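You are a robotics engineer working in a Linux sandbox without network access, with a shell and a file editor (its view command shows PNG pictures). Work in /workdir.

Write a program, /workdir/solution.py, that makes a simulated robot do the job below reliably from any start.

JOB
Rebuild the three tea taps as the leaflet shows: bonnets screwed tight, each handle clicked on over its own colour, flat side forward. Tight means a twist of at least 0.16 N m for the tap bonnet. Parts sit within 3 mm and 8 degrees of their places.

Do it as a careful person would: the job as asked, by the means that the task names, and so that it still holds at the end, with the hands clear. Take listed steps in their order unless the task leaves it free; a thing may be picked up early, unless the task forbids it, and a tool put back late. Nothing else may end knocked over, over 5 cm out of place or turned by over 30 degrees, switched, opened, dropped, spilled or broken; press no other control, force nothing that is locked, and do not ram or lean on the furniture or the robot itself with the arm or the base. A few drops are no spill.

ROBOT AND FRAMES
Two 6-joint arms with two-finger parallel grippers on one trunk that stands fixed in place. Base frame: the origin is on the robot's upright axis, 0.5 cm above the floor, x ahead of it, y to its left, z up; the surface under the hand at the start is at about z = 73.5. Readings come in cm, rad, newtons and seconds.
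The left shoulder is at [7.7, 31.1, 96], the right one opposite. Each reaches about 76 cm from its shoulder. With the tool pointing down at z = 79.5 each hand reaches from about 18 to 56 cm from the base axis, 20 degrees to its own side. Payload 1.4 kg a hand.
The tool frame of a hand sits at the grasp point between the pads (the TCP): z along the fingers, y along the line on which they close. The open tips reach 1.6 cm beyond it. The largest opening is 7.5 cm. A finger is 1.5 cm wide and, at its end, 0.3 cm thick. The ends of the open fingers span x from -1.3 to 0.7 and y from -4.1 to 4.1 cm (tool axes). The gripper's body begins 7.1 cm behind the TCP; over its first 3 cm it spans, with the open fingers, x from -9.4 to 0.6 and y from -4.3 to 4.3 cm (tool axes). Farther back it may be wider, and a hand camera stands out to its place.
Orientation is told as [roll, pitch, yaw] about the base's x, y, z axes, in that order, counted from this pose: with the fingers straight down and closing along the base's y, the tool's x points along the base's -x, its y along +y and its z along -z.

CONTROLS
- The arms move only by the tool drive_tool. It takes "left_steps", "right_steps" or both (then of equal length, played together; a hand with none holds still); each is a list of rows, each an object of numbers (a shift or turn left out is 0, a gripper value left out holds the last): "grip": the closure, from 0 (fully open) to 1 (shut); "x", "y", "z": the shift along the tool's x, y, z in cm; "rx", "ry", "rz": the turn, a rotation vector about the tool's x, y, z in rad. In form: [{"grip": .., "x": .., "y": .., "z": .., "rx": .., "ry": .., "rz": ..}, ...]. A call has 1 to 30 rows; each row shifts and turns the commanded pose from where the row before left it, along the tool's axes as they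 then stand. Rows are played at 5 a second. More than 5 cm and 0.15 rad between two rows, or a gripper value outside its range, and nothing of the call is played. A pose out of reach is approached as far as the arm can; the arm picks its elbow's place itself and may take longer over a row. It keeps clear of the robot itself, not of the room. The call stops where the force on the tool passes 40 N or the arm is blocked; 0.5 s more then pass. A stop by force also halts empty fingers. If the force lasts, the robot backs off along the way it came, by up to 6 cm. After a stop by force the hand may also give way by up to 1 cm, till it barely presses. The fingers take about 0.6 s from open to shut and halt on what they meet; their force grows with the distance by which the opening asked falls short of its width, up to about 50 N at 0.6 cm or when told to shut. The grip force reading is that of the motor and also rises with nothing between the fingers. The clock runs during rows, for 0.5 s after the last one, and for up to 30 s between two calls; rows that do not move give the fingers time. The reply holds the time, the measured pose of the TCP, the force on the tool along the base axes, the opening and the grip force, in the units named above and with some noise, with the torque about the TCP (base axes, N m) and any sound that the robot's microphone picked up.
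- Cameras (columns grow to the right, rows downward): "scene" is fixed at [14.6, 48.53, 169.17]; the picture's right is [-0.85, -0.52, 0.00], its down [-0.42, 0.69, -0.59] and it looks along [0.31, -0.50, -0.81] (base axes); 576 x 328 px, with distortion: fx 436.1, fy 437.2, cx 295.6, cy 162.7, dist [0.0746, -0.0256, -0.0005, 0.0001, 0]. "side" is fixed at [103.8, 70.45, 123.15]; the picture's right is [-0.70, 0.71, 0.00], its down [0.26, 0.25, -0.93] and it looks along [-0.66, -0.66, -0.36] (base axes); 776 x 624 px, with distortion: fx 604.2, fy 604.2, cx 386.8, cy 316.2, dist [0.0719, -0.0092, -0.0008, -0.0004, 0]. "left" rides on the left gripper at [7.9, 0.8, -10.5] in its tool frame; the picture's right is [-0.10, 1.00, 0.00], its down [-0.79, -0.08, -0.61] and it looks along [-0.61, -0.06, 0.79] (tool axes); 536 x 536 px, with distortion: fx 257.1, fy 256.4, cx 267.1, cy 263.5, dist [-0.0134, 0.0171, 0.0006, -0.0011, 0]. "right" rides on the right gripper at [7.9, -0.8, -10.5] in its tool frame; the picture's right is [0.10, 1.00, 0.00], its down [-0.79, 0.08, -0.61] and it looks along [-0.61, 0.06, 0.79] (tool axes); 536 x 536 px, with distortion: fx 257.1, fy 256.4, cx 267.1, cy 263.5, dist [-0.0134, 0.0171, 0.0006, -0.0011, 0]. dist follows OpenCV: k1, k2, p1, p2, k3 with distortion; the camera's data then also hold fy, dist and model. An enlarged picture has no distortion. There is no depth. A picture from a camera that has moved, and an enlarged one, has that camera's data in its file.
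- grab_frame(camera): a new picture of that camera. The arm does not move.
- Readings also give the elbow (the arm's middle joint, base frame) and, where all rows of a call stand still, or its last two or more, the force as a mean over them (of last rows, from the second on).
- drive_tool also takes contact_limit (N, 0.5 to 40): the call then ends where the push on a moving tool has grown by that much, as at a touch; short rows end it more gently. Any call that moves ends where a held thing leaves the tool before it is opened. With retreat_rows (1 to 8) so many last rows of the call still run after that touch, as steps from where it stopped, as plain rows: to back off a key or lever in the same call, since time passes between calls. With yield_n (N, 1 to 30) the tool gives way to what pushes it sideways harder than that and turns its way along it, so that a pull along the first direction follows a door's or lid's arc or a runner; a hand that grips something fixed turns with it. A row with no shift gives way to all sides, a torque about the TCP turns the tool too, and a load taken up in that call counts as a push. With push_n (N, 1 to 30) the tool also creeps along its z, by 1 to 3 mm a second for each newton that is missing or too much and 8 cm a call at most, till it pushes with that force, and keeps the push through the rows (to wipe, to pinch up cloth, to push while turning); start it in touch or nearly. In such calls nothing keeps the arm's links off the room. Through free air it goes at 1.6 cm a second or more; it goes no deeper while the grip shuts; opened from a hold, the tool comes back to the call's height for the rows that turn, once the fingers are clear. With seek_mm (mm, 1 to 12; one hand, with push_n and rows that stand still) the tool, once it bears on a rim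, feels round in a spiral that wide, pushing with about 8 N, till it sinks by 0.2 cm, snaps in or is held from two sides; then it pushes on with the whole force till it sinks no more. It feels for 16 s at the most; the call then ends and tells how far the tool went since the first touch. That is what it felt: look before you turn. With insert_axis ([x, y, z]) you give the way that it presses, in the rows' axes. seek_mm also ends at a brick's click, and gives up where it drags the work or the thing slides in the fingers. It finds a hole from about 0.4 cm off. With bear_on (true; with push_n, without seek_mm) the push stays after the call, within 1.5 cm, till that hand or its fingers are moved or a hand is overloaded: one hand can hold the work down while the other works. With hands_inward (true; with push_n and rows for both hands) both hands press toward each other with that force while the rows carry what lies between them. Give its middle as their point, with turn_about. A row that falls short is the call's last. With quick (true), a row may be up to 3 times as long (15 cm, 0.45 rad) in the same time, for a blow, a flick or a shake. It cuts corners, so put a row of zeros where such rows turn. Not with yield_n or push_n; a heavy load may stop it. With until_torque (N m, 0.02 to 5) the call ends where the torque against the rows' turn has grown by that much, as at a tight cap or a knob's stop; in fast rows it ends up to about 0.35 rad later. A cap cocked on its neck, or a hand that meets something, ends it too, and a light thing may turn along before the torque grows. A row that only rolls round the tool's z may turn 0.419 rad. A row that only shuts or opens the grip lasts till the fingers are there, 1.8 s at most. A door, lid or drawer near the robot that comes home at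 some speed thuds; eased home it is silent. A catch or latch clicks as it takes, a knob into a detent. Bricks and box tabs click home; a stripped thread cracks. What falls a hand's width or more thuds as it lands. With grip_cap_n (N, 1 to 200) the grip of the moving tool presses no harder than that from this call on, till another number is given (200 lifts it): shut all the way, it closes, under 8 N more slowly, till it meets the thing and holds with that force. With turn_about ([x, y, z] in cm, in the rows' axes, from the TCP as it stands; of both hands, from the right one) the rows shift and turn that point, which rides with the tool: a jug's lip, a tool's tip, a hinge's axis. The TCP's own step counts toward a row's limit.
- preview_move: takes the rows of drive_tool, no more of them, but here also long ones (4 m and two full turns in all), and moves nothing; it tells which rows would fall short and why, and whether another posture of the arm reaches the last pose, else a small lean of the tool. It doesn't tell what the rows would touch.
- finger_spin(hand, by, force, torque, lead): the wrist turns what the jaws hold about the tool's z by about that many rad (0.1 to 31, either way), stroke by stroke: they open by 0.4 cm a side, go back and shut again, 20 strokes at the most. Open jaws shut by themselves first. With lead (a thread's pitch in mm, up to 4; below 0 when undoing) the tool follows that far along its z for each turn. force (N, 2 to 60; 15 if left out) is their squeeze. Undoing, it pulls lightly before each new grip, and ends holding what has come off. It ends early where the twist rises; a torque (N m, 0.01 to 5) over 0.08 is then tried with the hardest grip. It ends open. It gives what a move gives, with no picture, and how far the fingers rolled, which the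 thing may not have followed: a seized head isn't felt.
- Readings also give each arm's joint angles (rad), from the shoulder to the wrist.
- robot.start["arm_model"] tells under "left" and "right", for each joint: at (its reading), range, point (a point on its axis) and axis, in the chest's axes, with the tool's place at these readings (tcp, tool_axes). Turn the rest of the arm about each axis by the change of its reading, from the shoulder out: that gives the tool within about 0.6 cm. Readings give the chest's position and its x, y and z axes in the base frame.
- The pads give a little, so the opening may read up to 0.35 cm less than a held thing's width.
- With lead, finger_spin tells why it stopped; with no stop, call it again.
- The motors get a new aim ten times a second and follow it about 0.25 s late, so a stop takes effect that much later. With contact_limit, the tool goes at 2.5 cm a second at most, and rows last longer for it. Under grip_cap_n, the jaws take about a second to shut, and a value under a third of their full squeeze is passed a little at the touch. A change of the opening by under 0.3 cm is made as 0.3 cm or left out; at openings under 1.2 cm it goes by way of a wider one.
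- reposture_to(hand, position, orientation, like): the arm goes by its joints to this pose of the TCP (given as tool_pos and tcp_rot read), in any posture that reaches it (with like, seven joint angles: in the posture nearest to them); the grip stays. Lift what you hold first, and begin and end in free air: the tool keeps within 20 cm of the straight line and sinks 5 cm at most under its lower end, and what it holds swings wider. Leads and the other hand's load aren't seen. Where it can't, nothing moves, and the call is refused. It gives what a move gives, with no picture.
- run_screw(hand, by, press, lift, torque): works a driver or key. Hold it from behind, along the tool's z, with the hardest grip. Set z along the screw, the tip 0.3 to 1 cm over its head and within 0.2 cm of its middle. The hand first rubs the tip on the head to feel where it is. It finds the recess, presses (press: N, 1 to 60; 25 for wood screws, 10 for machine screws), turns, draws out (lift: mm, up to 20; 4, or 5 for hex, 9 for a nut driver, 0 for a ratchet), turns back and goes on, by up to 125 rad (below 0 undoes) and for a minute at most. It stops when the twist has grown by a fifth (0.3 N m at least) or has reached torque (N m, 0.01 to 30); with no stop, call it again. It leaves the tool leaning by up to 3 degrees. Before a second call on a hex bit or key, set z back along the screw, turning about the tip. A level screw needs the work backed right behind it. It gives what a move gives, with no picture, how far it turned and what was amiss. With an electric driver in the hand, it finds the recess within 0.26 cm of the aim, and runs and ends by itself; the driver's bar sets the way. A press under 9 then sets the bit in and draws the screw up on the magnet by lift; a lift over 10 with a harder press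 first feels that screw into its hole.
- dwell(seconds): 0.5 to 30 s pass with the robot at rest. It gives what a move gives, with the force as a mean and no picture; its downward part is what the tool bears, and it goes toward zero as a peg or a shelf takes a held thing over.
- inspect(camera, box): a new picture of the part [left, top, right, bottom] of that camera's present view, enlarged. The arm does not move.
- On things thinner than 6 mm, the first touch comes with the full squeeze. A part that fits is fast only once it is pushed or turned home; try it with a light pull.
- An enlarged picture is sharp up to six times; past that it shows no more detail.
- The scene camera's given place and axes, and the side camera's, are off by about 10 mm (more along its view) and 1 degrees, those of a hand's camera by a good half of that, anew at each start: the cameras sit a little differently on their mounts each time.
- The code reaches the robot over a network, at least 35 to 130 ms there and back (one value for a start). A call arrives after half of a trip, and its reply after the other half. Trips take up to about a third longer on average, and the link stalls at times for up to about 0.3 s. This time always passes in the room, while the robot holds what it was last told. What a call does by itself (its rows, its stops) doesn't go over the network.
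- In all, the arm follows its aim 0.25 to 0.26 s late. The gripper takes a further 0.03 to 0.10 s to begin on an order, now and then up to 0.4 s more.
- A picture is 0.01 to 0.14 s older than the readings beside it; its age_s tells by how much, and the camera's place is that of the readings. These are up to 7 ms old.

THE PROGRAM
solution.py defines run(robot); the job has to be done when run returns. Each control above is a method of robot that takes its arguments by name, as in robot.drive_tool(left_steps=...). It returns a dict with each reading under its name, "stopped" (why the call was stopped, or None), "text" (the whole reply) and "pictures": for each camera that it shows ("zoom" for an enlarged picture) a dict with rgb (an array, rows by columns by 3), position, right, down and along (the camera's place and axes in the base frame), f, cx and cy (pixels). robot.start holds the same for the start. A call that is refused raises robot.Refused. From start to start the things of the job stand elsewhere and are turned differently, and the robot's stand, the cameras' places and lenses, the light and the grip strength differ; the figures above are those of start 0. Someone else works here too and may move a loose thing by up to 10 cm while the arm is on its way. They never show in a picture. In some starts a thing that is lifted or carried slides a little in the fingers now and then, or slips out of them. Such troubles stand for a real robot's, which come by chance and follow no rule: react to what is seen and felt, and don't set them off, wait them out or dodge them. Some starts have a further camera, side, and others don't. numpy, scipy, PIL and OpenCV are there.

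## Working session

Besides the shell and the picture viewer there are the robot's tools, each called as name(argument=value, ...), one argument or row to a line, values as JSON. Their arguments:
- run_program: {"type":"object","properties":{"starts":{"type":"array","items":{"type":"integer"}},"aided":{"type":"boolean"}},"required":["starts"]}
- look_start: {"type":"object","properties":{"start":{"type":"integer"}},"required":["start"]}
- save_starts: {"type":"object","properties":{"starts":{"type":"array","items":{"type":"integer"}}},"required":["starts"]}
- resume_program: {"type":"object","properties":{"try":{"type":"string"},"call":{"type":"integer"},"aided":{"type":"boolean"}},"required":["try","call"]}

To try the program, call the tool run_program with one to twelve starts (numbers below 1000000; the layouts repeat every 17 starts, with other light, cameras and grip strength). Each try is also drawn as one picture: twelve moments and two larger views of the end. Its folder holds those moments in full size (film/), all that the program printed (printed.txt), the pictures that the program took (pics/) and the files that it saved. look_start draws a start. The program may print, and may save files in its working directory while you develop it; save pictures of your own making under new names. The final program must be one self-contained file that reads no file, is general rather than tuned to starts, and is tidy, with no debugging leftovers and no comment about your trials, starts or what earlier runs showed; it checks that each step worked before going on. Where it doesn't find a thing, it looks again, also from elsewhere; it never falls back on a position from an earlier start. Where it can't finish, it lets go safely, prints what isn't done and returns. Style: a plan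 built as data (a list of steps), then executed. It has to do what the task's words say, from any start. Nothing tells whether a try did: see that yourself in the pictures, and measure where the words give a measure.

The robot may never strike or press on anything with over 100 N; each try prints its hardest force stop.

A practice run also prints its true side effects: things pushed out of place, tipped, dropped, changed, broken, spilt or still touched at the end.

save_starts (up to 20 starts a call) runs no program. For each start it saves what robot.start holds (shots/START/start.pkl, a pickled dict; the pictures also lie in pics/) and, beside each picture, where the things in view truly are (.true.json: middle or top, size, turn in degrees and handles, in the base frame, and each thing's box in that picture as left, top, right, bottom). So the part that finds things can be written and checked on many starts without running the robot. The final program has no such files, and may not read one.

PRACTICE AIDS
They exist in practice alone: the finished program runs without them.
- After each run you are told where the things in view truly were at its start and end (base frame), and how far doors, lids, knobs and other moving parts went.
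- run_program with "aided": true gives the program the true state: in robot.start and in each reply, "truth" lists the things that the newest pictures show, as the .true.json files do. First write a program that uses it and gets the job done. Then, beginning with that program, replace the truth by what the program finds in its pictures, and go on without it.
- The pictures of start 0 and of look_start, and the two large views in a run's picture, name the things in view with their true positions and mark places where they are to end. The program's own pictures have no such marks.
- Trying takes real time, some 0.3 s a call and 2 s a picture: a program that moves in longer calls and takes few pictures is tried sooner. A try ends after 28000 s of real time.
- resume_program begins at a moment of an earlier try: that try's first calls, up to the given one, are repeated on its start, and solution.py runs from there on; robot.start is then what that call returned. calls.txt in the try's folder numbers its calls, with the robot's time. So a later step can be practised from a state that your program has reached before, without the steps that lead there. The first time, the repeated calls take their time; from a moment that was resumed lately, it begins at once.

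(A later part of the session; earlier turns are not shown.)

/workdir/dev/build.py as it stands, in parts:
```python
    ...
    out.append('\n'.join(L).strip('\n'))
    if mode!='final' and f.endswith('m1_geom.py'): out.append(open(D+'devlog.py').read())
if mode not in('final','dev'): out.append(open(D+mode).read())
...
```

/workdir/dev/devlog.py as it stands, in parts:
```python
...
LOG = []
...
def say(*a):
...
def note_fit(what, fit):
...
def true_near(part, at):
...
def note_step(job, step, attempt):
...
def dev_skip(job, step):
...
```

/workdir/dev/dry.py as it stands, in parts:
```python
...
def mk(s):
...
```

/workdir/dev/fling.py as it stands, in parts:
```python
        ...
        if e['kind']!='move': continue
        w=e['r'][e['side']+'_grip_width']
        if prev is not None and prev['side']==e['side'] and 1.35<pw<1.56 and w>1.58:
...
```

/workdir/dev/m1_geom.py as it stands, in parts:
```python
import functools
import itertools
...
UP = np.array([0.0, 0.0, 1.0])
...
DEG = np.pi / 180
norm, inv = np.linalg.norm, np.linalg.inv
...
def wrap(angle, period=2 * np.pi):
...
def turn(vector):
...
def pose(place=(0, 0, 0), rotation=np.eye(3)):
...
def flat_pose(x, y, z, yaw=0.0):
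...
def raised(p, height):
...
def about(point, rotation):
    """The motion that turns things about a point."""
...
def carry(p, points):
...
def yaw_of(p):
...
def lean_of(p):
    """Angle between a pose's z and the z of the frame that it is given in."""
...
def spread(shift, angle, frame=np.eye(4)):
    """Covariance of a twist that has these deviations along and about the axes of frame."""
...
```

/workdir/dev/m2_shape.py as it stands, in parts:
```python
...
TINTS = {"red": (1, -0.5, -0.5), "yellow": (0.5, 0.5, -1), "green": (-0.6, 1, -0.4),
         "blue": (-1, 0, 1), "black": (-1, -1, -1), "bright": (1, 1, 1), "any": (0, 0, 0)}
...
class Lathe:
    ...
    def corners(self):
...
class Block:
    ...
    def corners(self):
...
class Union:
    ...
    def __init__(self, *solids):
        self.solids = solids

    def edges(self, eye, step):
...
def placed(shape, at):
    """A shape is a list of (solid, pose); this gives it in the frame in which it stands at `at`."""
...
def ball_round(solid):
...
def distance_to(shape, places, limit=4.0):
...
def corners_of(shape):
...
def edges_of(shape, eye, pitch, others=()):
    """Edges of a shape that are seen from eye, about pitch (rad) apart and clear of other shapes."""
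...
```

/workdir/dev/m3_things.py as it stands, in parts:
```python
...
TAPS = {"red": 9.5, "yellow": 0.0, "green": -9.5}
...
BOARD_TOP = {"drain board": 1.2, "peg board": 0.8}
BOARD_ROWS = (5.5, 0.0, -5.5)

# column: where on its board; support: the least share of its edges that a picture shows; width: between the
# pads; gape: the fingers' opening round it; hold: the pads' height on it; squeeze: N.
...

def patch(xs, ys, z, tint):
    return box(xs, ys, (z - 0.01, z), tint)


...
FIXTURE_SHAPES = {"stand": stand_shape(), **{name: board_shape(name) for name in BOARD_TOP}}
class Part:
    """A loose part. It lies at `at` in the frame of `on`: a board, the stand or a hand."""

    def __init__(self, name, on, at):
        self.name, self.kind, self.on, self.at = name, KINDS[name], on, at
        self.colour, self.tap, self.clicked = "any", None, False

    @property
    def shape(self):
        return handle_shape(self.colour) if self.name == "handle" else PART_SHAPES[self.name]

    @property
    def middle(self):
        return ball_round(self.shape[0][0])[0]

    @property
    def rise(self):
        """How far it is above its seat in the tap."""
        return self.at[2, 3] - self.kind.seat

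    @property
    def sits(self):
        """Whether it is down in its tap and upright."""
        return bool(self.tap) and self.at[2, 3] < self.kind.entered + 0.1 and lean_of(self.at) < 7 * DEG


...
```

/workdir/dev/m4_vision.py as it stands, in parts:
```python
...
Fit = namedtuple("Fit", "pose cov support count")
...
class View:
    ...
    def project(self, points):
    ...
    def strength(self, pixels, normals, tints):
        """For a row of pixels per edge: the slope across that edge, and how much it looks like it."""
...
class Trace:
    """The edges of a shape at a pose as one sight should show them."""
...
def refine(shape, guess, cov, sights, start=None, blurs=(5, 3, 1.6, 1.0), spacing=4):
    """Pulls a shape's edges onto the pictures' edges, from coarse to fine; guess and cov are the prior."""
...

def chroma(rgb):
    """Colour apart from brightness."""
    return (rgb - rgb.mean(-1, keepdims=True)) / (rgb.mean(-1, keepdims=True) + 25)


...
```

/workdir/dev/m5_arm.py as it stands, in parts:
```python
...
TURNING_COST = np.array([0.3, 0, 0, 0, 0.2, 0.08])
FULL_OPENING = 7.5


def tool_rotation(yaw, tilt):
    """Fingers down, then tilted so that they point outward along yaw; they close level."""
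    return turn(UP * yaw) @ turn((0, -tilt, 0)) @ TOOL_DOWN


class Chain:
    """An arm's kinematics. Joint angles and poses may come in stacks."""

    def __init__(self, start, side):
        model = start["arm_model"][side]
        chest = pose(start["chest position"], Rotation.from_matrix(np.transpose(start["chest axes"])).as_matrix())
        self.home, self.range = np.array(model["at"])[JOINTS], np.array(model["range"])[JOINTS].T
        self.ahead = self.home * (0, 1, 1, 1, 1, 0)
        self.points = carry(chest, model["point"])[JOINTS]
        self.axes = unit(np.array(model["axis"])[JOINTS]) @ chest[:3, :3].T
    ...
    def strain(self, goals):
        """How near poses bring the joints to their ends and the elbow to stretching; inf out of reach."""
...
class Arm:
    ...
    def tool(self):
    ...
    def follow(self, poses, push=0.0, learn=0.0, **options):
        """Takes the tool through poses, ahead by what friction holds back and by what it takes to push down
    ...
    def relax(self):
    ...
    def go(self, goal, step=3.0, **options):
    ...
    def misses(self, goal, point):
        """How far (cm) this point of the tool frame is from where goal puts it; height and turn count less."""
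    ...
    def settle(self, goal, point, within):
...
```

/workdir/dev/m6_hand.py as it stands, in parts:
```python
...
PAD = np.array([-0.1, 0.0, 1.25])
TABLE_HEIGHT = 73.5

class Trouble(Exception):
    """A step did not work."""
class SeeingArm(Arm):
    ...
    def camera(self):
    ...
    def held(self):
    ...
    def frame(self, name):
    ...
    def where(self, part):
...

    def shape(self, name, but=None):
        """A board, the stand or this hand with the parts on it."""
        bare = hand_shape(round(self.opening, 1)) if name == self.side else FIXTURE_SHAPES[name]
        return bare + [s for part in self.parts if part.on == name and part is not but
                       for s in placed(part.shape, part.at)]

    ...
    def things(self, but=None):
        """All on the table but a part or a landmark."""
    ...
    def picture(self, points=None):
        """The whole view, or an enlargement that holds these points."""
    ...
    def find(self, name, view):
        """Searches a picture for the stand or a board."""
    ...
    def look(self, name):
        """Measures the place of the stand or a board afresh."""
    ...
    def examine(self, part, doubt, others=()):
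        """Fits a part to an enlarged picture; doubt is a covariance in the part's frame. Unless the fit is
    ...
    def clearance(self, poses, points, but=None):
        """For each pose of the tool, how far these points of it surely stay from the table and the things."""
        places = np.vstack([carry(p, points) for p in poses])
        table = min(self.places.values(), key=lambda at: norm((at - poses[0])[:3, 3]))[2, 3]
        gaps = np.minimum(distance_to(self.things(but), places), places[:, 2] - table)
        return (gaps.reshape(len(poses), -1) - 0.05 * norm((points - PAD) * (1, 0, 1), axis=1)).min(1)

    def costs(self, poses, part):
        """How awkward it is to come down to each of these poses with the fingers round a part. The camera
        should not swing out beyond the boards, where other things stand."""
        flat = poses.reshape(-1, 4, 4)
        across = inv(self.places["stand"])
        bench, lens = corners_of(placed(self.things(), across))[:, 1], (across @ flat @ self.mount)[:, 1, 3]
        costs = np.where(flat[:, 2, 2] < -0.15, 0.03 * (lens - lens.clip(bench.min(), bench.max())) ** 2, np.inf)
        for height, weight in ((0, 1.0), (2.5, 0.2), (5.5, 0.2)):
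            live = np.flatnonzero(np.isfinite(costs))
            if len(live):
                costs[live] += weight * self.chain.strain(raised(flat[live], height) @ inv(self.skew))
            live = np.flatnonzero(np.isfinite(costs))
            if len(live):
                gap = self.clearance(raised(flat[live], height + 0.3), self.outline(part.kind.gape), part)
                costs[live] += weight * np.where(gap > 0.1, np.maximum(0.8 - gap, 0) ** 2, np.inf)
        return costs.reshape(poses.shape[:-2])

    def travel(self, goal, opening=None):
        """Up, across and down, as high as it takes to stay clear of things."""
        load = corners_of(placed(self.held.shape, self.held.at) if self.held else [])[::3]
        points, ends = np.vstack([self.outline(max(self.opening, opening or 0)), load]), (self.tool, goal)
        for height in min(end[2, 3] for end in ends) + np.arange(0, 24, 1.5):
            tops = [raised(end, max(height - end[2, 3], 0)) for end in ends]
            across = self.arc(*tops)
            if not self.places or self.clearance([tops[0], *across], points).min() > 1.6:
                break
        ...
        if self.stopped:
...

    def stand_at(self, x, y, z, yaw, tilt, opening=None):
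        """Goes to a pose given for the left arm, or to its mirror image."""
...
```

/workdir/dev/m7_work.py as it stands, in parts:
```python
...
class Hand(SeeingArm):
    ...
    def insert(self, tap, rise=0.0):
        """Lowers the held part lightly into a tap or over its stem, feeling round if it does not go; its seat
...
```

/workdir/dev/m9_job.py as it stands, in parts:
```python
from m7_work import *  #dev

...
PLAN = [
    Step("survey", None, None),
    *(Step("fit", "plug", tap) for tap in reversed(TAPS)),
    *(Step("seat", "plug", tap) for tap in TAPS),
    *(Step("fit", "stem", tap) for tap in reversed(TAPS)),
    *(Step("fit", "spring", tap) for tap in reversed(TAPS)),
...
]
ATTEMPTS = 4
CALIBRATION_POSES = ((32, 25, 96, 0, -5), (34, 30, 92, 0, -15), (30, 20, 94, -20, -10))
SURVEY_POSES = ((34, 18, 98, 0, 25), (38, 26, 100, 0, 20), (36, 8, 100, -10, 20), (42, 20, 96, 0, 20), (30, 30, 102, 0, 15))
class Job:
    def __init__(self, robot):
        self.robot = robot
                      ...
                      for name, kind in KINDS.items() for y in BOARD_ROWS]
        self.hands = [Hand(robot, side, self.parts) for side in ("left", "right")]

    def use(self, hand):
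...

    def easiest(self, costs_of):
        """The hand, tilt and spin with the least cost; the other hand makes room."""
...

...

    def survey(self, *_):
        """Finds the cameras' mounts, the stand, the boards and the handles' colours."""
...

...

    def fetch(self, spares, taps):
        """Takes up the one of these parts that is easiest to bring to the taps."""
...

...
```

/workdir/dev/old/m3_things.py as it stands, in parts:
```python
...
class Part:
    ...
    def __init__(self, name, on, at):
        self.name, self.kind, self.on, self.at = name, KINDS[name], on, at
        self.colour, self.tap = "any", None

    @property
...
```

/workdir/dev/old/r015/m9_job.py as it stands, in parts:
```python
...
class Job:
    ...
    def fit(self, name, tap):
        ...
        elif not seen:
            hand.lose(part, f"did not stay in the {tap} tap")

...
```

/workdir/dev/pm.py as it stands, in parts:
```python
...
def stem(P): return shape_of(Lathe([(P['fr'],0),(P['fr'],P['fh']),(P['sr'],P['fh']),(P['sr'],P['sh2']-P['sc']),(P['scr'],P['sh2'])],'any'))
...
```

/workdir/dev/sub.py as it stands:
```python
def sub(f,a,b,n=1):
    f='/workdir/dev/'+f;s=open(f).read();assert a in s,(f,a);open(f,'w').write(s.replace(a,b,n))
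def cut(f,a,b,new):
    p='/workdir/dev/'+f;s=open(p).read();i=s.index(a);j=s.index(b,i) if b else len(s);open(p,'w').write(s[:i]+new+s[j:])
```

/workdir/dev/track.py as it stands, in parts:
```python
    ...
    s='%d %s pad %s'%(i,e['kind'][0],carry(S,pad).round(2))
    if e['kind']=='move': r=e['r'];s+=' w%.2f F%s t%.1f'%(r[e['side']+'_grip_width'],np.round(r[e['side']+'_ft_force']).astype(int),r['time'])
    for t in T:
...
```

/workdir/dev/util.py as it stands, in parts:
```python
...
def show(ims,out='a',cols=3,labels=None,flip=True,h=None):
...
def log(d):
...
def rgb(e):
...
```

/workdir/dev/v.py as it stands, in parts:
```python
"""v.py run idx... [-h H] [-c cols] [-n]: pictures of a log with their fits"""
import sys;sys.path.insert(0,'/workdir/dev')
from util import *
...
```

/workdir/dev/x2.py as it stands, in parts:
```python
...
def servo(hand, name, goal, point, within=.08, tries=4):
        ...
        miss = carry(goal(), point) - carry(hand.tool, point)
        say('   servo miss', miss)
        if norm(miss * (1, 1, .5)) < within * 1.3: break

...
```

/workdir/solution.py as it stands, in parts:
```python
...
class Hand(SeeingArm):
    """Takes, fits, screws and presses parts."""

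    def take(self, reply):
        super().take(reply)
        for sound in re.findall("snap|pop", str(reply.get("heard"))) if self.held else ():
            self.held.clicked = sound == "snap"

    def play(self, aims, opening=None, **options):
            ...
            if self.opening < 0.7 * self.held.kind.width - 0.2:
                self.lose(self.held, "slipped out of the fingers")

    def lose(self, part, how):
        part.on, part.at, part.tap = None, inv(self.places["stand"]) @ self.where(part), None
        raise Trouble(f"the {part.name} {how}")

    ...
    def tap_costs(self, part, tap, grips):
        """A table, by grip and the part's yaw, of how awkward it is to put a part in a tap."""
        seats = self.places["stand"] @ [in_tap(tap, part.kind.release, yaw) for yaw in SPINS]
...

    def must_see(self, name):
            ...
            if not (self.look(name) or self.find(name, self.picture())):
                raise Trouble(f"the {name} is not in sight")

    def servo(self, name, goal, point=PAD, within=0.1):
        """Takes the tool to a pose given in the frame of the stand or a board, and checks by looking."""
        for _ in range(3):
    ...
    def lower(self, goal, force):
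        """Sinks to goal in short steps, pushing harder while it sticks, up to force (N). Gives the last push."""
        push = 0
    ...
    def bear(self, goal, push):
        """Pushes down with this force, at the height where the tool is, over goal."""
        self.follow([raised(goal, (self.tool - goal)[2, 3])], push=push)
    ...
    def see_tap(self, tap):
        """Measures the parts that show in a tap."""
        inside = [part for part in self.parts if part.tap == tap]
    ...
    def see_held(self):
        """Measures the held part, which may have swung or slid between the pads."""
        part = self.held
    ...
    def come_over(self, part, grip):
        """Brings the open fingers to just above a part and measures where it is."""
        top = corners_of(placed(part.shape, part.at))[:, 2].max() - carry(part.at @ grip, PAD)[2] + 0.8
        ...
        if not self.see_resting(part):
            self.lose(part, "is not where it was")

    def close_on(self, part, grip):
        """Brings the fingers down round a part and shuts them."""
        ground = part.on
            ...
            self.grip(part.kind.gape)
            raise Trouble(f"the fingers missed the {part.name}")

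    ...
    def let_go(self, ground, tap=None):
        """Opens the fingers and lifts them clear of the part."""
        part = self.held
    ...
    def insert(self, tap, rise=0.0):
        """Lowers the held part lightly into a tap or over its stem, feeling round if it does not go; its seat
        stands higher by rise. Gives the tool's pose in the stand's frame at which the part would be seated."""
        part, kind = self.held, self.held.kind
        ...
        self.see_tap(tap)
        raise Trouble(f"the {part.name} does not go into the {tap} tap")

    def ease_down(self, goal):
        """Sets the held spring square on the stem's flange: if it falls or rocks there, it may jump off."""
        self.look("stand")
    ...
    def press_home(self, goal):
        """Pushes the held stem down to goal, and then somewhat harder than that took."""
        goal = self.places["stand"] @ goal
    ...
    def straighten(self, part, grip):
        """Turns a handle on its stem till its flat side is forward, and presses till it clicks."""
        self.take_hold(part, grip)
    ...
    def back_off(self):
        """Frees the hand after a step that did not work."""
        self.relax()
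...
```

run_program(
  starts=[103,109,110],
  aided=true,
)

```text
start 103: the program ran to its end; ended at 951 s after 926 calls; force stops 2, the hardest at 40 N; side effects: none; picture: runs/020_start103/film.png
truly, at the start (base frame, cm): rubber seat plug middle [46.1, 24.6, 76.1], turned -95.0 degrees; white stem middle [52.1, 24.1, 76.8], turned -95.0 degrees; steel spring middle [58.0, 23.5, 76.1], turned -95.0 degrees; rubber seat plug middle [45.6, 19.2, 76.1], turned -95.0 degrees; white stem middle [51.5, 18.6, 76.8], turned -95.0 degrees; steel spring middle [57.5, 18.0, 76.1], turned -95.0 degrees; rubber seat plug middle [45.0, 13.7, 76.1], turned -95.0 degrees; white stem middle [51.0, 13.1, 76.8], turned -95.0 degrees; steel spring middle [57.0, 12.6, 76.1], turned -95.0 degrees; tap bonnet middle [39.4, -31.0, 76.2], turned -115.0 degrees; red tap handle middle [45.7, -40.0, 77.9], turned -115.0 degrees; tap bonnet middle [37.1, -36.0, 76.2], turned -115.0 degrees; yellow tap handle middle [43.3, -45.0, 77.9], turned -115.0 degrees; tap bonnet middle [34.7, -41.0, 76.2], turned -115.0 degrees; green tap handle middle [48.0, -35.0, 77.9], turned -115.0 degrees; blue peg board middle [41.6, -38.1, 74.8], turned -115.0 degrees
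truly, at the end (base frame, cm): rubber seat plug middle [50.7, -8.5, 81.9], turned -127.0 degrees; white stem middle [50.8, -8.5, 84.6], turned -138.0 degrees; steel spring middle [50.8, -8.5, 84.2], turned -138.0 degrees; rubber seat plug middle [52.0, 0.9, 81.9], turned -120.0 degrees; white stem middle [51.3, 1.7, 84.4], turned 127.0 degrees; steel spring middle [51.4, 1.4, 84.3], turned -109.0 degrees; rubber seat plug middle [49.7, -17.9, 82.0], turned -134.0 degrees; white stem middle [49.7, -17.8, 84.6], turned -147.0 degrees; steel spring middle [30.4, -23.2, 74.7], turned 177.0 degrees; tap bonnet middle [39.4, -31.0, 76.2], turned -115.0 degrees; red tap handle middle [45.7, -40.0, 77.9], turned -115.0 degrees; tap bonnet middle [37.1, -36.0, 76.2], turned -115.0 degrees; yellow tap handle middle [43.3, -45.0, 77.9], turned -115.0 degrees; tap bonnet middle [34.7, -41.0, 76.2], turned -115.0 degrees; green tap handle middle [48.0, -35.0, 77.9], turned -115.0 degrees; blue peg board middle [41.6, -38.1, 74.8], turned -115.0 degrees
Not done: 0

start 109: the program ran to its end; ended at 864 s after 868 calls; force stops 0; side effects: none; picture: runs/020_start109/film.png
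truly, at the start (base frame, cm): rubber seat plug middle [34.0, 33.2, 75.5], turned -86.0 degrees; white stem middle [40.0, 33.6, 76.2], turned -86.0 degrees; steel spring middle [45.9, 34.1, 75.5], turned -86.0 degrees; rubber seat plug middle [34.4, 27.7, 75.5], turned -86.0 degrees; white stem middle [40.4, 28.2, 76.2], turned -86.0 degrees; steel spring middle [46.3, 28.6, 75.5], turned -86.0 degrees; rubber seat plug middle [34.8, 22.2, 75.5], turned -86.0 degrees; white stem middle [40.8, 22.7, 76.2], turned -86.0 degrees; steel spring middle [46.7, 23.1, 75.5], turned -86.0 degrees; tap bonnet middle [51.5, -17.7, 75.6], turned -82.0 degrees; red tap handle middle [61.7, -21.8, 77.3], turned -82.0 degrees; tap bonnet middle [52.3, -23.2, 75.6], turned -82.0 degrees; yellow tap handle middle [62.5, -27.3, 77.3], turned -82.0 degrees; tap bonnet middle [53.1, -28.6, 75.6], turned -82.0 degrees; green tap handle middle [60.9, -16.4, 77.3], turned -82.0 degrees; kitchen roll middle [57.8, 52.2, 84.8], turned -85.0 degrees
truly, at the end (base frame, cm): rubber seat plug middle [52.5, 1.5, 81.4], turned 164.0 degrees; white stem middle [20.4, 12.7, 74.1], turned 107.0 degrees; steel spring middle [51.9, 10.9, 83.6], turned -115.0 degrees; rubber seat plug middle [51.7, 11.0, 81.4], turned -115.0 degrees; white stem middle [51.9, 11.0, 84.0], turned -147.0 degrees; steel spring middle [31.4, -14.5, 74.1], turned 23.0 degrees; rubber seat plug middle [53.4, -7.9, 81.3], turned -135.0 degrees; white stem middle [53.3, -7.9, 84.0], turned -111.0 degrees; steel spring middle [53.4, -7.9, 83.6], turned -141.0 degrees; tap bonnet middle [51.5, -17.7, 75.6], turned -82.0 degrees; red tap handle middle [61.7, -21.8, 77.3], turned -82.0 degrees; tap bonnet middle [52.3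, -23.2, 75.6], turned -82.0 degrees; yellow tap handle middle [62.5, -27.3, 77.3], turned -82.0 degrees; tap bonnet middle [53.1, -28.6, 75.6], turned -82.0 degrees; green tap handle middle [60.9, -16.4, 77.3], turned -82.0 degrees; blue drain board middle [40.3, 28.1, 73.9], turned -86.0 degrees
Not done: 0

start 110: the program ran to its end; ended at 851 s after 909 calls; force stops 0; side effects: none; picture: runs/020_start110/film.png
truly, at the start (base frame, cm): rubber seat plug middle [41.1, 36.1, 75.2], turned -106.0 degrees; white stem middle [46.8, 34.4, 75.9], turned -106.0 degrees; steel spring middle [52.6, 32.7, 75.2], turned -106.0 degrees; rubber seat plug middle [39.5, 30.8, 75.2], turned -106.0 degrees; white stem middle [45.3, 29.1, 75.9], turned -106.0 degrees; steel spring middle [51.0, 27.4, 75.2], turned -106.0 degrees; rubber seat plug middle [38.0, 25.5, 75.2], turned -106.0 degrees; white stem middle [43.7, 23.8, 75.9], turned -106.0 degrees; steel spring middle [49.5, 22.1, 75.2], turned -106.0 degrees; tap bonnet middle [55.1, -19.9, 75.3], turned -79.0 degrees; red tap handle middle [65.5, -23.4, 77.0], turned -79.0 degrees; tap bonnet middle [56.2, -25.3, 75.3], turned -79.0 degrees; yellow tap handle middle [66.6, -28.8, 77.0], turned -79.0 degrees; tap bonnet middle [57.3, -30.7, 75.3], turned -79.0 degrees; green tap handle middle [64.4, -18.0, 77.0], turned -79.0 degrees; kitchen roll middle [55.2, 49.3, 84.5], turned -86.0 degrees
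truly, at the end (base frame, cm): rubber seat plug middle [48.9, -1.2, 81.1], turned -176.0 degrees; white stem middle [49.5, -10.6, 83.7], turned 177.0 degrees; steel spring middle [49.6, -10.7, 83.3], turned -160.0 degrees; rubber seat plug middle [48.3, 8.3, 81.0], turned -140.0 degrees; white stem middle [47.8, -4.1, 74.3], turned 108.0 degrees; steel spring middle [64.1, -40.5, 73.8], turned 173.0 degrees; rubber seat plug middle [49.4, -10.7, 81.0], turned -136.0 degrees; white stem middle [48.3, 8.3, 83.7], turned -112.0 degrees; steel spring middle [48.4, 8.2, 83.3], turned -126.0 degrees; tap bonnet middle [55.1, -19.9, 75.3], turned -79.0 degrees; red tap handle middle [65.5, -23.4, 77.0], turned -79.0 degrees; tap bonnet middle [56.2, -25.3, 75.3], turned -79.0 degrees; yellow tap handle middle [66.6, -28.8, 77.0], turned -79.0 degrees; tap bonnet middle [57.3, -30.7, 75.3], turned -79.0 degrees; green tap handle middle [64.4, -18.0, 77.0], turned -79.0 degrees; blue drain board middle [45.3, 29.1, 73.6], turned -106.0 degrees
Not done: 0
```

```bash
cd /workdir && for d in runs/020*; do echo; echo == $d $(grep -c ' ease ' $d/out.txt); grep -E '^(CYC|STEP.*cycle|TROUBLE)' $d/out.txt | awk '{ if ($1=="STEP") printf "\n%s:", $7; else if ($1=="CYC") printf " %s", $2; else printf " [%s]", $0 }' | sed 's/0\././g; s/\/t0//g'; done; echo; python3 dev/fling.py '020*'
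```

```text
== runs/020_start103 105

green: .0 .1 -.1 -.1 -.1 .0 -.1 -.1 .0 -.1 -.1 -.1 -.1 -.1 .0 .0/t9!!
yellow: .0/t1 .1 .0/t1 .0 -.1 .0/t1 -.1 -.1 -.1 -.1 -.1 -.1 -.1 -.1 -.1 -.1
red: .0 .3/t3 .0 .0 .0 .0 .0 .0 .0 .0 -.1/t1 .1/t20!!
== runs/020_start109 82
 [TROUBLE 51 the plug is askew in the green tap]
green: .0/t1 .0 .0 .0 .0 .0 .0 -.1 -.1 -.1 -.1 -.1 -.1 -.1 -.1 -.1
yellow: -.1 .0 -.1/t3!!
red: .0 .0/t1 -.1/t1 -.1/t2 -.1/t1 -.1/t1 -.1/t1 -.1/t1 -.1/t1 -.1/t1 -.1/t1 -.1/t1 -.1/t1 -.1/t1 -.1/t1 -.1/t1
== runs/020_start110 87

green: .0 .1 .0 -.1 -.1 .0 .0 -.1 -.1 .0 -.1 -.1 -.1 -.1 -.1 -.1
yellow: -.1 .1 -.1 -.1/t1 -.1/t1 -.1/t1 -.1/t1 -.1/t2!!
red: -.1 .1 .1 -.1 -.1 -.1 -.1 -.1 -.1 -.1 -.1 -.1 -.1 -.1 -.1 -.1
<=.1 spring t0: 0/46 0/1 0/0 | spring t1: 0/7 0/7 0/0 | spring t2: 0/0 0/0 1/2 | spring t3: 0/0 0/2 3/3
.2-.3 spring t0: 0/0 0/0 0/0 | spring t1: 0/0 0/0 0/0 | spring t2: 0/0 0/0 0/0 | spring t3: 0/0 0/0 0/1
.4-.6 spring t0: 0/0 0/0 0/0 | spring t1: 0/0 0/0 0/0 | spring t2: 0/0 0/0 0/0 | spring t3: 0/0 0/0 0/0
>.6 spring t0: 0/0 0/0 0/0 | spring t1: 0/0 0/0 0/0 | spring t2: 0/0 0/0 0/0 | spring t3: 0/0 0/0 0/0
```

```bash
cd /workdir && export OMP_NUM_THREADS=1 && cat > tmp/t5.py <<'EOF'
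import sys;sys.path.insert(0,'/workdir/dev')
from v import *
for d in sorted(glob.glob('/workdir/runs/020*')):
    L=log(d.split('/')[-1]);S=[];pl={}
    for i,e in enumerate(L):
        if e['kind']=='pic' and 'stand' in e['places']: pl[e['side']]=e['places']['stand']
        if e['kind']!='move' or e['side'] not in pl: continue
        r=e['r'];pad=carry(e['read']@e['skew'],(-.1,0,1.25));q=carry(inv(pl[e['side']]),pad)
        g=lambda n:next((t for t in r['truth'] if n in t['name'] and norm(pad-t['centre'])<4.5),None)
        a,b=g('stem'),g('spring')
        if a and b and q[2]<12: S.append((i,r[e['side']+'_grip_width'],q[0],wrap(q[1],9.5),q[2],r[e['side']+'_ft_force'][2],a['tilt'],b['tilt'],a['yaw'],b['yaw'],r['stopped']))
    last=-99
    for k in range(1,len(S)):
        if (S[k][7]>=2 or S[k][10]) and S[k][0]-last>25 :
            print(d[-3:],S[k][0],' | '.join('w%.1f %.2f %.2f %.2f F%d t%d,%d y%d,%d'%s[1:10]+('STOP' if s[10] else '') for s in S[k-2:k+3]).replace('0.','.'))
        if S[k][7]>=2: last=S[k][0]
EOF
python3 tmp/t5.py; python3 dev/brief.py 020_start109 '+plug green' | cut -c1-400
```

```text
103 184 w1.5 -.13 .06 1.89 F0 t0,0 y-122,-149 | w1.5 .09 -.10 11.06 F1 t4,0 y-124,-149 | w1.5 -.12 .05 11.10 F-1 t2,2 y-120,-151 | w1.5 -.05 .00 1.93 F0 t0,1 y-122,-151 | w1.5 -.09 .03 1.99 F0 t0,2 y-122,-151
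103 326 w1.5 -.15 .19 1.34 F0 t0,1 y-125,-155 | w1.5 -.20 .22 1.59 F0 t6,1 y-125,-155 | w1.4 -.01 .08 1.37 F0 t6,12 y-127,-167 | w1.4 .03 .06 1.49 F0 t7,12 y-127,-167 | w1.4 .03 .05 1.47 F0 t7,12 y-127,-167
103 493 w1.5 .10 -.00 1.96 F0 t0,1 y-140,-137 | w1.5 -.16 .15 1.86 F-1 t0,1 y-141,-137 | w1.5 .02 .01 1.76 F0 t1,3 y-131,-137 | w3.1 -.04 .04 1.65 F0 t1,1 y-131,-137 | w1.5 -.01 .02 1.73 F0 t1,1 y-131,-137
103 770 w2.9 .09 -.10 1.52 F4 t0,0 y-164,-116 | w2.9 .09 -.10 1.52 F3 t0,0 y-164,-116 | w1.4 .00 -.07 11.17 F0 t0,1 y-164,-115STOP | w1.4 -.04 -.09 11.12 F0 t0,1 y-164,-115 | w1.4 .04 -.14 11.09 F1 t1,1 y-164,-115
103 774 w1.4 -.04 -.09 11.12 F0 t0,1 y-164,-115 | w1.4 .04 -.14 11.09 F1 t1,1 y-164,-115 | w1.4 .11 -.14 1.98 F4 t2,2 y-164,-115 | w1.4 .10 -.16 11.03 F0 t2,2 y-164,-115 | w1.4 .11 -.16 1.96 F6 t1,1 y-164,-115
103 870 w1.4 -.11 .05 1.15 F0 t3,0 y113,-112 | w1.5 .01 .00 1.00 F3 t0,0 y114,-112 | w1.6 .03 -.01 1.05 F1 t0,0 y114,-112STOP | w1.5 .03 -.01 1.06 F0 t0,0 y114,-112 | w1.5 .03 -.01 1.06 F0 t0,0 y114,-112
103 890 w1.5 -.08 .07 1.07 F0 t0,0 y115,-112 | w1.5 -.08 .21 1.52 F2 t7,1 y135,-111 | w1.5 -.06 .15 1.43 F4 t8,2 y135,-111 | w1.4 -.05 .14 1.55 F3 t8,2 y135,-111 | w1.5 .10 .06 1.43 F2 t9,4 y139,-111
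109 510 w2.7 .02 -.05 1.49 F0 t0,0 y167,-115 | w2.7 .02 -.05 1.49 F0 t0,0 y167,-115 | w1.5 -.15 .07 1.86 F0 t0,0 y167,-115STOP | w1.5 -.18 .10 1.82 F0 t0,0 y167,-115 | w1.5 -.15 .09 1.83 F0 t0,0 y167,-115
109 523 w1.5 -.11 .00 1.71 F1 t1,1 y168,-114 | w1.5 -.13 .01 1.66 F2 t1,1 y168,-114 | w1.5 -.22 .08 1.80 F0 t1,2 y168,-114 | w1.5 -.08 .02 1.66 F4 t2,2 y168,-114 | w1.5 -.13 .06 1.73 F0 t2,2 y168,-114
109 709 w1.5 .09 -.02 1.48 F2 t0,0 y-149,-115 | w1.5 .08 -.02 1.48 F1 t0,0 y-149,-115 | w1.5 -.10 .07 1.62 F0 t2,4 y-149,-115 | w1.5 -.03 -.12 1.82 F0 t1,5 y-149,-116 | w1.5 -.02 -.05 1.60 F0 t1,5 y-149,-116
109 751 w1.5 -.04 -.03 1.50 F5 t0,0 y-147,-115 | w1.5 -.03 -.03 1.55 F3 t0,0 y-147,-115 | w1.5 .05 -.07 1.44 F8 t2,2 y-147,-115 | w1.5 .06 -.08 1.54 F1 t2,2 y-147,-115 | w1.5 .05 -.07 1.48 F7 t2,2 y-147,-115
110 493 w2.8 -.14 .09 1.39 F5 t0,0 y-166,-150 | w2.8 -.14 .09 1.38 F4 t0,0 y-166,-150 | w1.4 -.30 .20 1.63 F0 t0,0 y-166,-152STOP | w1.4 -.32 .18 1.55 F0 t0,0 y-166,-152 | w1.4 -.29 .17 1.62 F1 t0,0 y-166,-152
110 516 w2.8 -.19 .16 1.36 F4 t0,0 y-168,-152 | w2.8 -.20 .17 1.36 F4 t0,0 y-168,-152 | w1.6 -.31 .30 1.70 F0 t0,0 y-168,-152STOP | w1.5 -.32 .30 1.58 F0 t0,1 y-168,-152 | w1.5 -.28 .26 1.60 F-1 t1,0 y-168,-152
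110 545 w1.4 -.04 .14 1.47 F3 t1,1 y-167,-149 | w1.4 -.05 .13 1.61 F0 t1,1 y-167,-149 | w1.4 -.04 .10 1.52 F1 t2,2 y-167,-149 | w1.5 .00 .07 1.57 F3 t1,1 y-167,-149 | w1.4 -.08 .14 1.61 F0 t1,1 y-167,-149
110 770 w2.8 .22 -.17 1.37 F5 t0,0 y-113,-126 | w2.8 .22 -.17 1.37 F5 t0,0 y-113,-126 | w1.6 .09 -.08 1.78 F0 t0,0 y-113,-126STOP | w1.5 .09 -.08 1.73 F0 t0,0 y-113,-126 | w1.5 .13 -.08 1.78 F0 t0,0 y-112,-126
110 901 w3.2 .06 -.04 9.27 F6 t0,0 y-112,-126 | w3.2 .06 -.04 9.27 F9 t0,0 y-112,-126 | w3.1 -.17 .09 9.86 F-1 t0,0 y-112,-126STOP | w3.1 -.15 .07 9.59 F0 t0,0 y-112,-126 | w3.1 -.15 .07 9.59 F0 t0,0 y-112,-126
== 020_start109
10 fit plug green: FETCH right 2 [38. 70.] .70 e.58 e.44 e.54 e.51 LOWERED 0 0 9.03 e.69 e.53 NOW [-.56 -.3 9.48] 51 -28 TROUBLE 51 the plug is askew in the green tap
52 fit plug green #1: FETCH right 2 [73. 70.] .95 e.47 e.66 e.77 e.70 LOWERED 0 0 9.13 e.63 e.73 NOW [-.03 -.04 9.29] 1 -40
96 seat plug green: FETCH right 5 [48. 60.] 1.32 e.74 e.81 e.57 e.63 LOWERED 0 0 11.22 p15 p18 p20 p3 e.55 NOW [-.01 -. 6.99] 0 -40
```

```bash
cd /workdir && export OMP_NUM_THREADS=1; cat > tmp/t6.py <<'EOF'
import sys;sys.path.insert(0,'/workdir/dev')
from v import *
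L=log('016_start107')
ims=[];lab=[]
for i in range(809,836):
    e=L[i]
    if e['kind']=='scene' and e['y']==0: ims.append(rgb(e)[::-1,::-1]);lab.append(i)
    if e['kind']=='pic': ims.append(rgb(e));lab.append(i)
ims=[cv2.resize(i,(int(i.shape[1]*500/max(i.shape)),int(i.shape[0]*500/max(i.shape)))) for i in ims]
show(ims,cols=3,labels=lab)
print(L[808]['r']['stopped'],[t for t in L[lab[-1]]['truth'] if 'green' in t['name']])
import glob
print([(d[-3:],'side' in pickle.load(open(d+'/start.pkl','rb'))['pictures']) for d in glob.glob('/workdir/shots/*')])
EOF
python3 tmp/t6.py | sed "s/', True/+/g; s/', False/-/g; s/[()']//g"
```

```text
stopped in row 7 right hand: the held thing left the tool; the commanded pose is now the measured one [{name: green tap handle, centre: [49.4, -16.4, 76.1], size: [2.9, 1.9, 6.4], yaw: -75.0, tilt: 83, foot_top_z: [74.3, 77.9]}]
[s/3+, s/8+, s/5+, s/9+, s/2+, /11+, /13+, s/6+, /14+, s/7+, s/0+, /10+, /15+, /12+, /16+, s/4+, s/1+]
```

View /workdir/tmp/a.png

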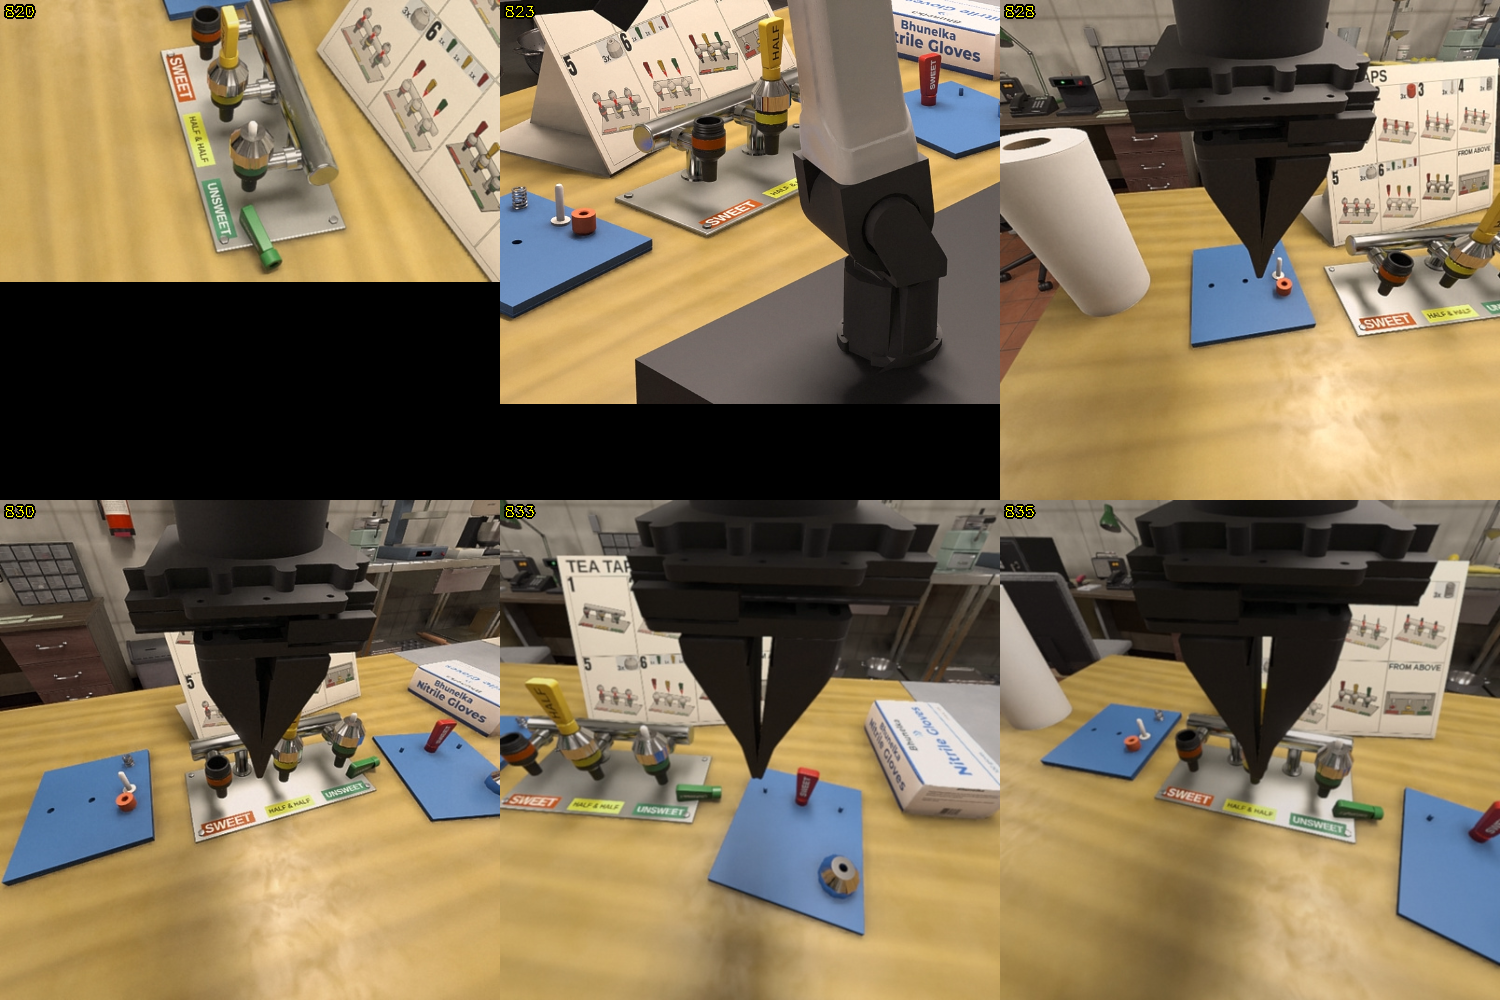

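```bash
cd /workdir && export OMP_NUM_THREADS=1 && mkdir -p dev/old/r020 && cp dev/m*.py dev/old/r020/ && cat > tmp/ed.py <<'EOF'
import sys,re;sys.path.insert(0,'/workdir/dev')
from sub import *
cut('m3_things.py','# column: where','\n\ndef patch','''FULL_OPENING = 7.5

# column: where on its board; support: the least share of its edges that a picture shows; size: between the
# pads, along its axes; room: how much wider the fingers open; hold: the pads' height on it; squeeze: N.
# Its heights in the tap: clear of it, surely gone in, where lowering ends, and seated.
Kind = namedtuple("Kind", "board column support size room hold squeeze clear entered lowered seat")
KINDS = {
    "plug": Kind("drain board", -6.0, 0.28, (2.2, 2.2, 2.0), 1.6, 1.8, 12, 9.7, 9.45, 8.7, 7.0),
    "stem": Kind("drain board", 0.0, 0.47, (0.8, 0.8, 4.8), 1.6, 2.2, 45, 10.2, 9.27, 8.9, 9.0),
    "spring": Kind("drain board", 6.0, 0.27, (1.5, 1.5, 2.0), 1.4, 1.5, 18, 13.0, 10.6, 10.2, 9.36),
    "bonnet": Kind("peg board", -5.0, 0.32, (4.2, 4.2, 3.0), 1.1, 1.0, 30, 13.0, 9.65, 9.3, 8.75),
    "handle": Kind("peg board", 4.5, 0.35, (1.2, 2.85, 6.3), 1.6, 5.2, 45, 13.0, 12.2, 11.85, 11.75),
}
# How a part can lie on level ground: its lean, and its turn about its own axis, in degrees.
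RESTS = {"plug": ((0, 0), (90, 0), (180, 0)), "stem": ((99, 0),), "spring": ((0, 0), (90, 0)),
         "bonnet": ((0, 0), (90, 0), (122, 0), (180, 0)), "handle": ((93, 0), (85, 90))}
''')
sub('m3_things.py','BOARD_ROWS = (5.5, 0.0, -5.5)\n\nFULL','BOARD_ROWS = (5.5, 0.0, -5.5)\nFULL')
sub('m5_arm.py','FULL_OPENING = 7.5\n','')
sub('m3_things.py','self.colour, self.tap, self.clicked = "any", None, False','self.colour, self.tap, self.fast, self.stray = "any", None, False, False')
sub('m3_things.py','''a board, the stand or a hand."""''','''a board, the stand or a hand; None while it is lost.
    fast: screwed tight or clicked on; stray: away from its place on the board."""''')
sub('m3_things.py','''    @property
    def rise''','''    def width(self, grips):
        """How wide it is between the pads in these grips, which are poses of the tool in its frame."""
        return norm(grips[..., :3, 1] * self.kind.size, axis=-1)

    def gape(self, grips):
        return np.minimum(self.width(grips) + self.kind.room, FULL_OPENING).round(1)

    def rests(self, yaws):
        """The poses in which it can lie on level ground with its middle over the origin."""
        poses = [pose(rotation=turn((0, lean * DEG, 0)) @ turn(UP * spin * DEG)) @ pose(-self.middle)
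                 for lean, spin in RESTS[self.name]]
        return [flat_pose(0, 0, -corners_of(placed(self.shape, p))[:, 2].min(), yaw) @ p for p in poses for yaw in yaws]

    @property
    def rise''')
sub('m4_vision.py','''def chroma(''','''def sweep(shape, rests, cells, sight, slack):
    """Tries a shape in each of its rests on each spot of each cell (a cluster of spots), and gives the best pose
    for each rest and cell, the likeliest first. An edge counts if it is within slack pixels."""
    view, lens, tint = sight.view, inv(sight.camera), np.array([TINTS[shape[0][0].tint]], float)
    grid, ways = np.dstack(np.meshgrid(*(np.arange(0, size, 2) for size in view.size))), np.arange(16) * np.pi / 8
    maps = [view.strength(grid, np.array([[np.cos(way), np.sin(way)]]), tint)[1] for way in ways]
    maps = np.array([cv2.blur(cv2.dilate(one, np.ones((int(slack) | 1,) * 2)), (3, 3)) for one in maps])
    found = []
    for spots, rest in itertools.product(cells, rests):
        trace = Trace(shape, pose(spots.mean(0)) @ rest, sight._replace(others=()), 6)
        outline = (trace.tints == tint).all(1)
        if outline.sum() > 12:
            shifts = view.project(carry(lens, spots)) - view.project(carry(lens, spots.mean(0)))
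            x, y = ((trace.pixels[outline, None] + shifts + 1).clip(0, view.size - 1) / 2).astype(int).T
            way = np.round(np.arctan2(*trace.normals[outline].T[::-1]) / ways[1]).astype(int)
            scores = maps[way, y, x].mean(1)
            found.append((scores.max(), pose(spots[scores.argmax()]) @ rest))
    return [at for _, at in sorted(found, key=lambda pair: -pair[0])]


def chroma(''')
sub('m2_shape.py','        self.solids = solids\n','        self.solids, self.tint = solids, solids[0].tint\n')
cut('m6_hand.py','    def costs(','    def travel(','''    def costs(self, part, ats, grips):
        """How awkward it is to come down to a part at these poses in these grips (stacks that broadcast); inf where
        it can't be done. The camera should not swing out beyond the boards, where other things stand."""
        poses = ats @ grips
        flat, gapes = poses.reshape(-1, 4, 4), np.broadcast_to(part.gape(grips), poses.shape[:-2]).ravel()
        across = inv(self.places["stand"])
        bench, lens = corners_of(placed(self.things(), across))[:, 1], (across @ flat @ self.mount)[:, 1, 3]
        costs = 0.5 * (1 + flat[:, 2, :3] @ ALONG_FINGERS) + 3 * flat[:, 2, 1] ** 2
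        costs += np.where((flat[:, 2, 2] < -0.25) & (abs(flat[:, 2, 1]) < 0.5),
                          0.03 * (lens - lens.clip(bench.min(), bench.max())) ** 2, np.inf)
        for height, weight in ((0, 1.0), (2.5, 0.2), (5.5, 0.2)):
            if (live := np.isfinite(costs)).any():
                costs[live] += weight * self.chain.strain(raised(flat[live], height) @ inv(self.skew))
            for gape in np.unique(gapes[np.isfinite(costs)]):
                live = np.isfinite(costs) & (gapes == gape)
                gap = self.clearance(raised(flat[live], height + 0.3), self.outline(gape), part)
                costs[live] += weight * np.where(gap > 0.1, np.maximum(0.8 - gap, 0) ** 2, np.inf)
        return costs.reshape(poses.shape[:-2])

''')
sub('m6_hand.py','TABLE_HEIGHT = 73.5','ALONG_FINGERS = np.array([np.sin(23 * DEG), 0, np.cos(23 * DEG)])\nTABLE_HEIGHT = 73.5')
sub('m6_hand.py','''        table = min(self.places.values(), key=lambda at: norm((at - poses[0])[:3, 3]))[2, 3]
''','''        table = self.places[self.nearest(poses[0][:3, 3])][2, 3]
''')
sub('m6_hand.py','''    def shape(self, name''','''    def nearest(self, point):
        """The stand or board that is nearest to a point."""
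        return min(self.places, key=lambda name: distance_to(placed(FIXTURE_SHAPES[name], self.places[name]), point[None], 99.0))

    def shape(self, name''')
EOF
python3 tmp/ed.py; cat > dev/m7_work.py <<'EOF'
from m6_hand import *  #dev

# ---------------------------------------------------------------- handling parts

TILTS = np.arange(-177, 180, 5) * DEG
SPINS = np.arange(-180, 180, 10) * DEG
FEELING = ((0, 0), (0, 0), (0.13, 0), (-0.13, 0), (0, 0.13), (0, -0.13), (0.26, 0), (-0.26, 0))
STROKE = 90 * DEG
TIGHT_READING = 0.34
LIGHT_PUSH, HARDEST_PUSH = 4, 30


@functools.cache
def grips_on(kind):
    """Poses of the tool in a part's frame, in a table. Its rows: by the part's sides at each tilt, then by its
    ends. Its columns: turned about the part's axis."""
    holds = [(kind.hold if abs(tilt) < 135 * DEG else kind.size[2] / 2, tool_rotation(0, tilt)) for tilt in TILTS]
    holds += [(min(kind.size[2] / 2, 0.7 * kind.hold), turn((side * np.pi / 2, 0, 0))) for side in (1, -1)]
    return np.array([[flat_pose(0, 0, z, spin) @ pose(-rotation @ PAD, rotation) for spin in SPINS]
                     for z, rotation in holds])


def in_tap(tap, z, yaw=0.0):
    return flat_pose(0, TAPS[tap], z, yaw)


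def cheapest(costs):
    return np.unravel_index(costs.argmin(), costs.shape)


class Hand(SeeingArm):
    """Takes, fits, screws and presses parts."""

    def take(self, reply):
        super().take(reply)
        for sound in re.findall("snap|pop", str(reply.get("heard"))) if self.held else ():
            self.held.fast = sound == "snap" and self.held.name == "handle"

    def play(self, aims, opening=None, **options):
        super().play(aims, opening, **options)
        if self.held and opening is None:
            if self.stopped:
                self.take(self.robot.dwell(seconds=1))
            if self.opening < 0.7 * self.held.width(inv(self.held.at)) - 0.15:
                self.lose(self.held, "slipped out of the fingers")

    def lose(self, part, how):
        part.on, part.at, part.tap = None, inv(self.places["stand"]) @ self.where(part), None
        raise Trouble(f"the {part.name} {how}")

    def grip_costs(self, part, at):
        """How awkward each grip is on a part at this pose. A handle is taken by its flats, edges or ends."""
        grips = grips_on(part.kind)
        usable = abs(grips[..., :3, 1]).max(-1) > (0.999 if part.name == "handle" else 0)
        costs = np.full(usable.shape, np.inf)
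        if not self.held:
            costs[usable] = self.costs(part, at, grips[usable])
        return costs

    def tap_costs(self, part, tap, grips):
        """A table, by grip and the part's yaw, of how awkward it is to put a part in a tap."""
        seats = self.places["stand"] @ [in_tap(tap, part.kind.lowered, yaw) for yaw in SPINS]
        askew = 0.5 * wrap(SPINS, np.pi) ** 2 if part.name == "handle" else 0
        return self.costs(part, seats, grips[..., None, :, :]) + askew

    def must_see(self, name):
        if not self.look(name):
            self.go(raised(self.tool, 3))
            if not (self.look(name) or self.find(name, self.picture())):
                raise Trouble(f"the {name} is not in sight")

    def servo(self, name, goal, point=PAD, within=0.1):
        """Takes the tool to a pose given in the frame of the stand or a board, and checks by looking."""
        for _ in range(3):
            self.settle(self.places[name] @ goal, point, within)
            self.look(name)
            say('   servo miss', carry(self.places[name] @ goal, point) - carry(self.tool, point))  #dev
            if self.misses(self.places[name] @ goal, point) < 1.4 * within:
                break

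    def lower(self, goal, force):
        """Sinks to goal in short steps, pushing harder while it sticks, up to force (N). Gives the last push."""
        push = 0
        for _ in range(45):
            left = (self.tool - goal)[2, 3]
            if left < 0.08 or push > force:
                break
            self.follow([raised(goal, max(left - 0.3, 0))], push=push)
            say('      lower', len(LOG) - 1, push, carry(self.tool, PAD) - carry(goal, PAD), self.force, self.opening)  #dev
            push = push + 2 if left - (self.tool - goal)[2, 3] < 0.1 else max(push - 1, 0)
        return push

    def bear(self, goal, push):
        """Pushes down with this force, at the height where the tool is, over goal."""
        self.follow([raised(goal, (self.tool - goal)[2, 3])], push=push)
        say('      push', len(LOG) - 1, push, carry(self.tool, PAD) - carry(goal, PAD), self.force, self.opening)  #dev

    def see_resting(self, part):
        """Measures a part that lies loose, or in its tap, where it may have sunk or tipped."""
        if not part.tap:
            doubt = ((0.5, 0.5, 0.3), 0.08) if part.stray else ((0.15, 0.15, 0.03), (0.005, 0.005, 0.05))
            nearby = [pose(turn(UP * way)[0]) @ part.at for way in SPINS[::6]]
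            return self.examine(part, spread(*doubt, pose(part.middle, part.at[:3, :3].T)), nearby * part.stray)
        sunk = [in_tap(part.tap, z, yaw_of(part.at)) for z in np.arange(part.kind.seat, part.kind.entered + 0.5, 0.55)]
        tipped = [in_tap(part.tap, min(part.kind.entered, 9.3) + lean / 2) @ pose(rotation=turn(lean * turn(UP * way)[0]))
                  for lean in (0.2, 0.45, 0.8) for way in SPINS[::4] if part.name != "handle"]
        return self.examine(part, spread((0.05, 0.05, 0.3), (0.03, 0.03, 0.15)), sunk + tipped)

    def see_tap(self, tap):
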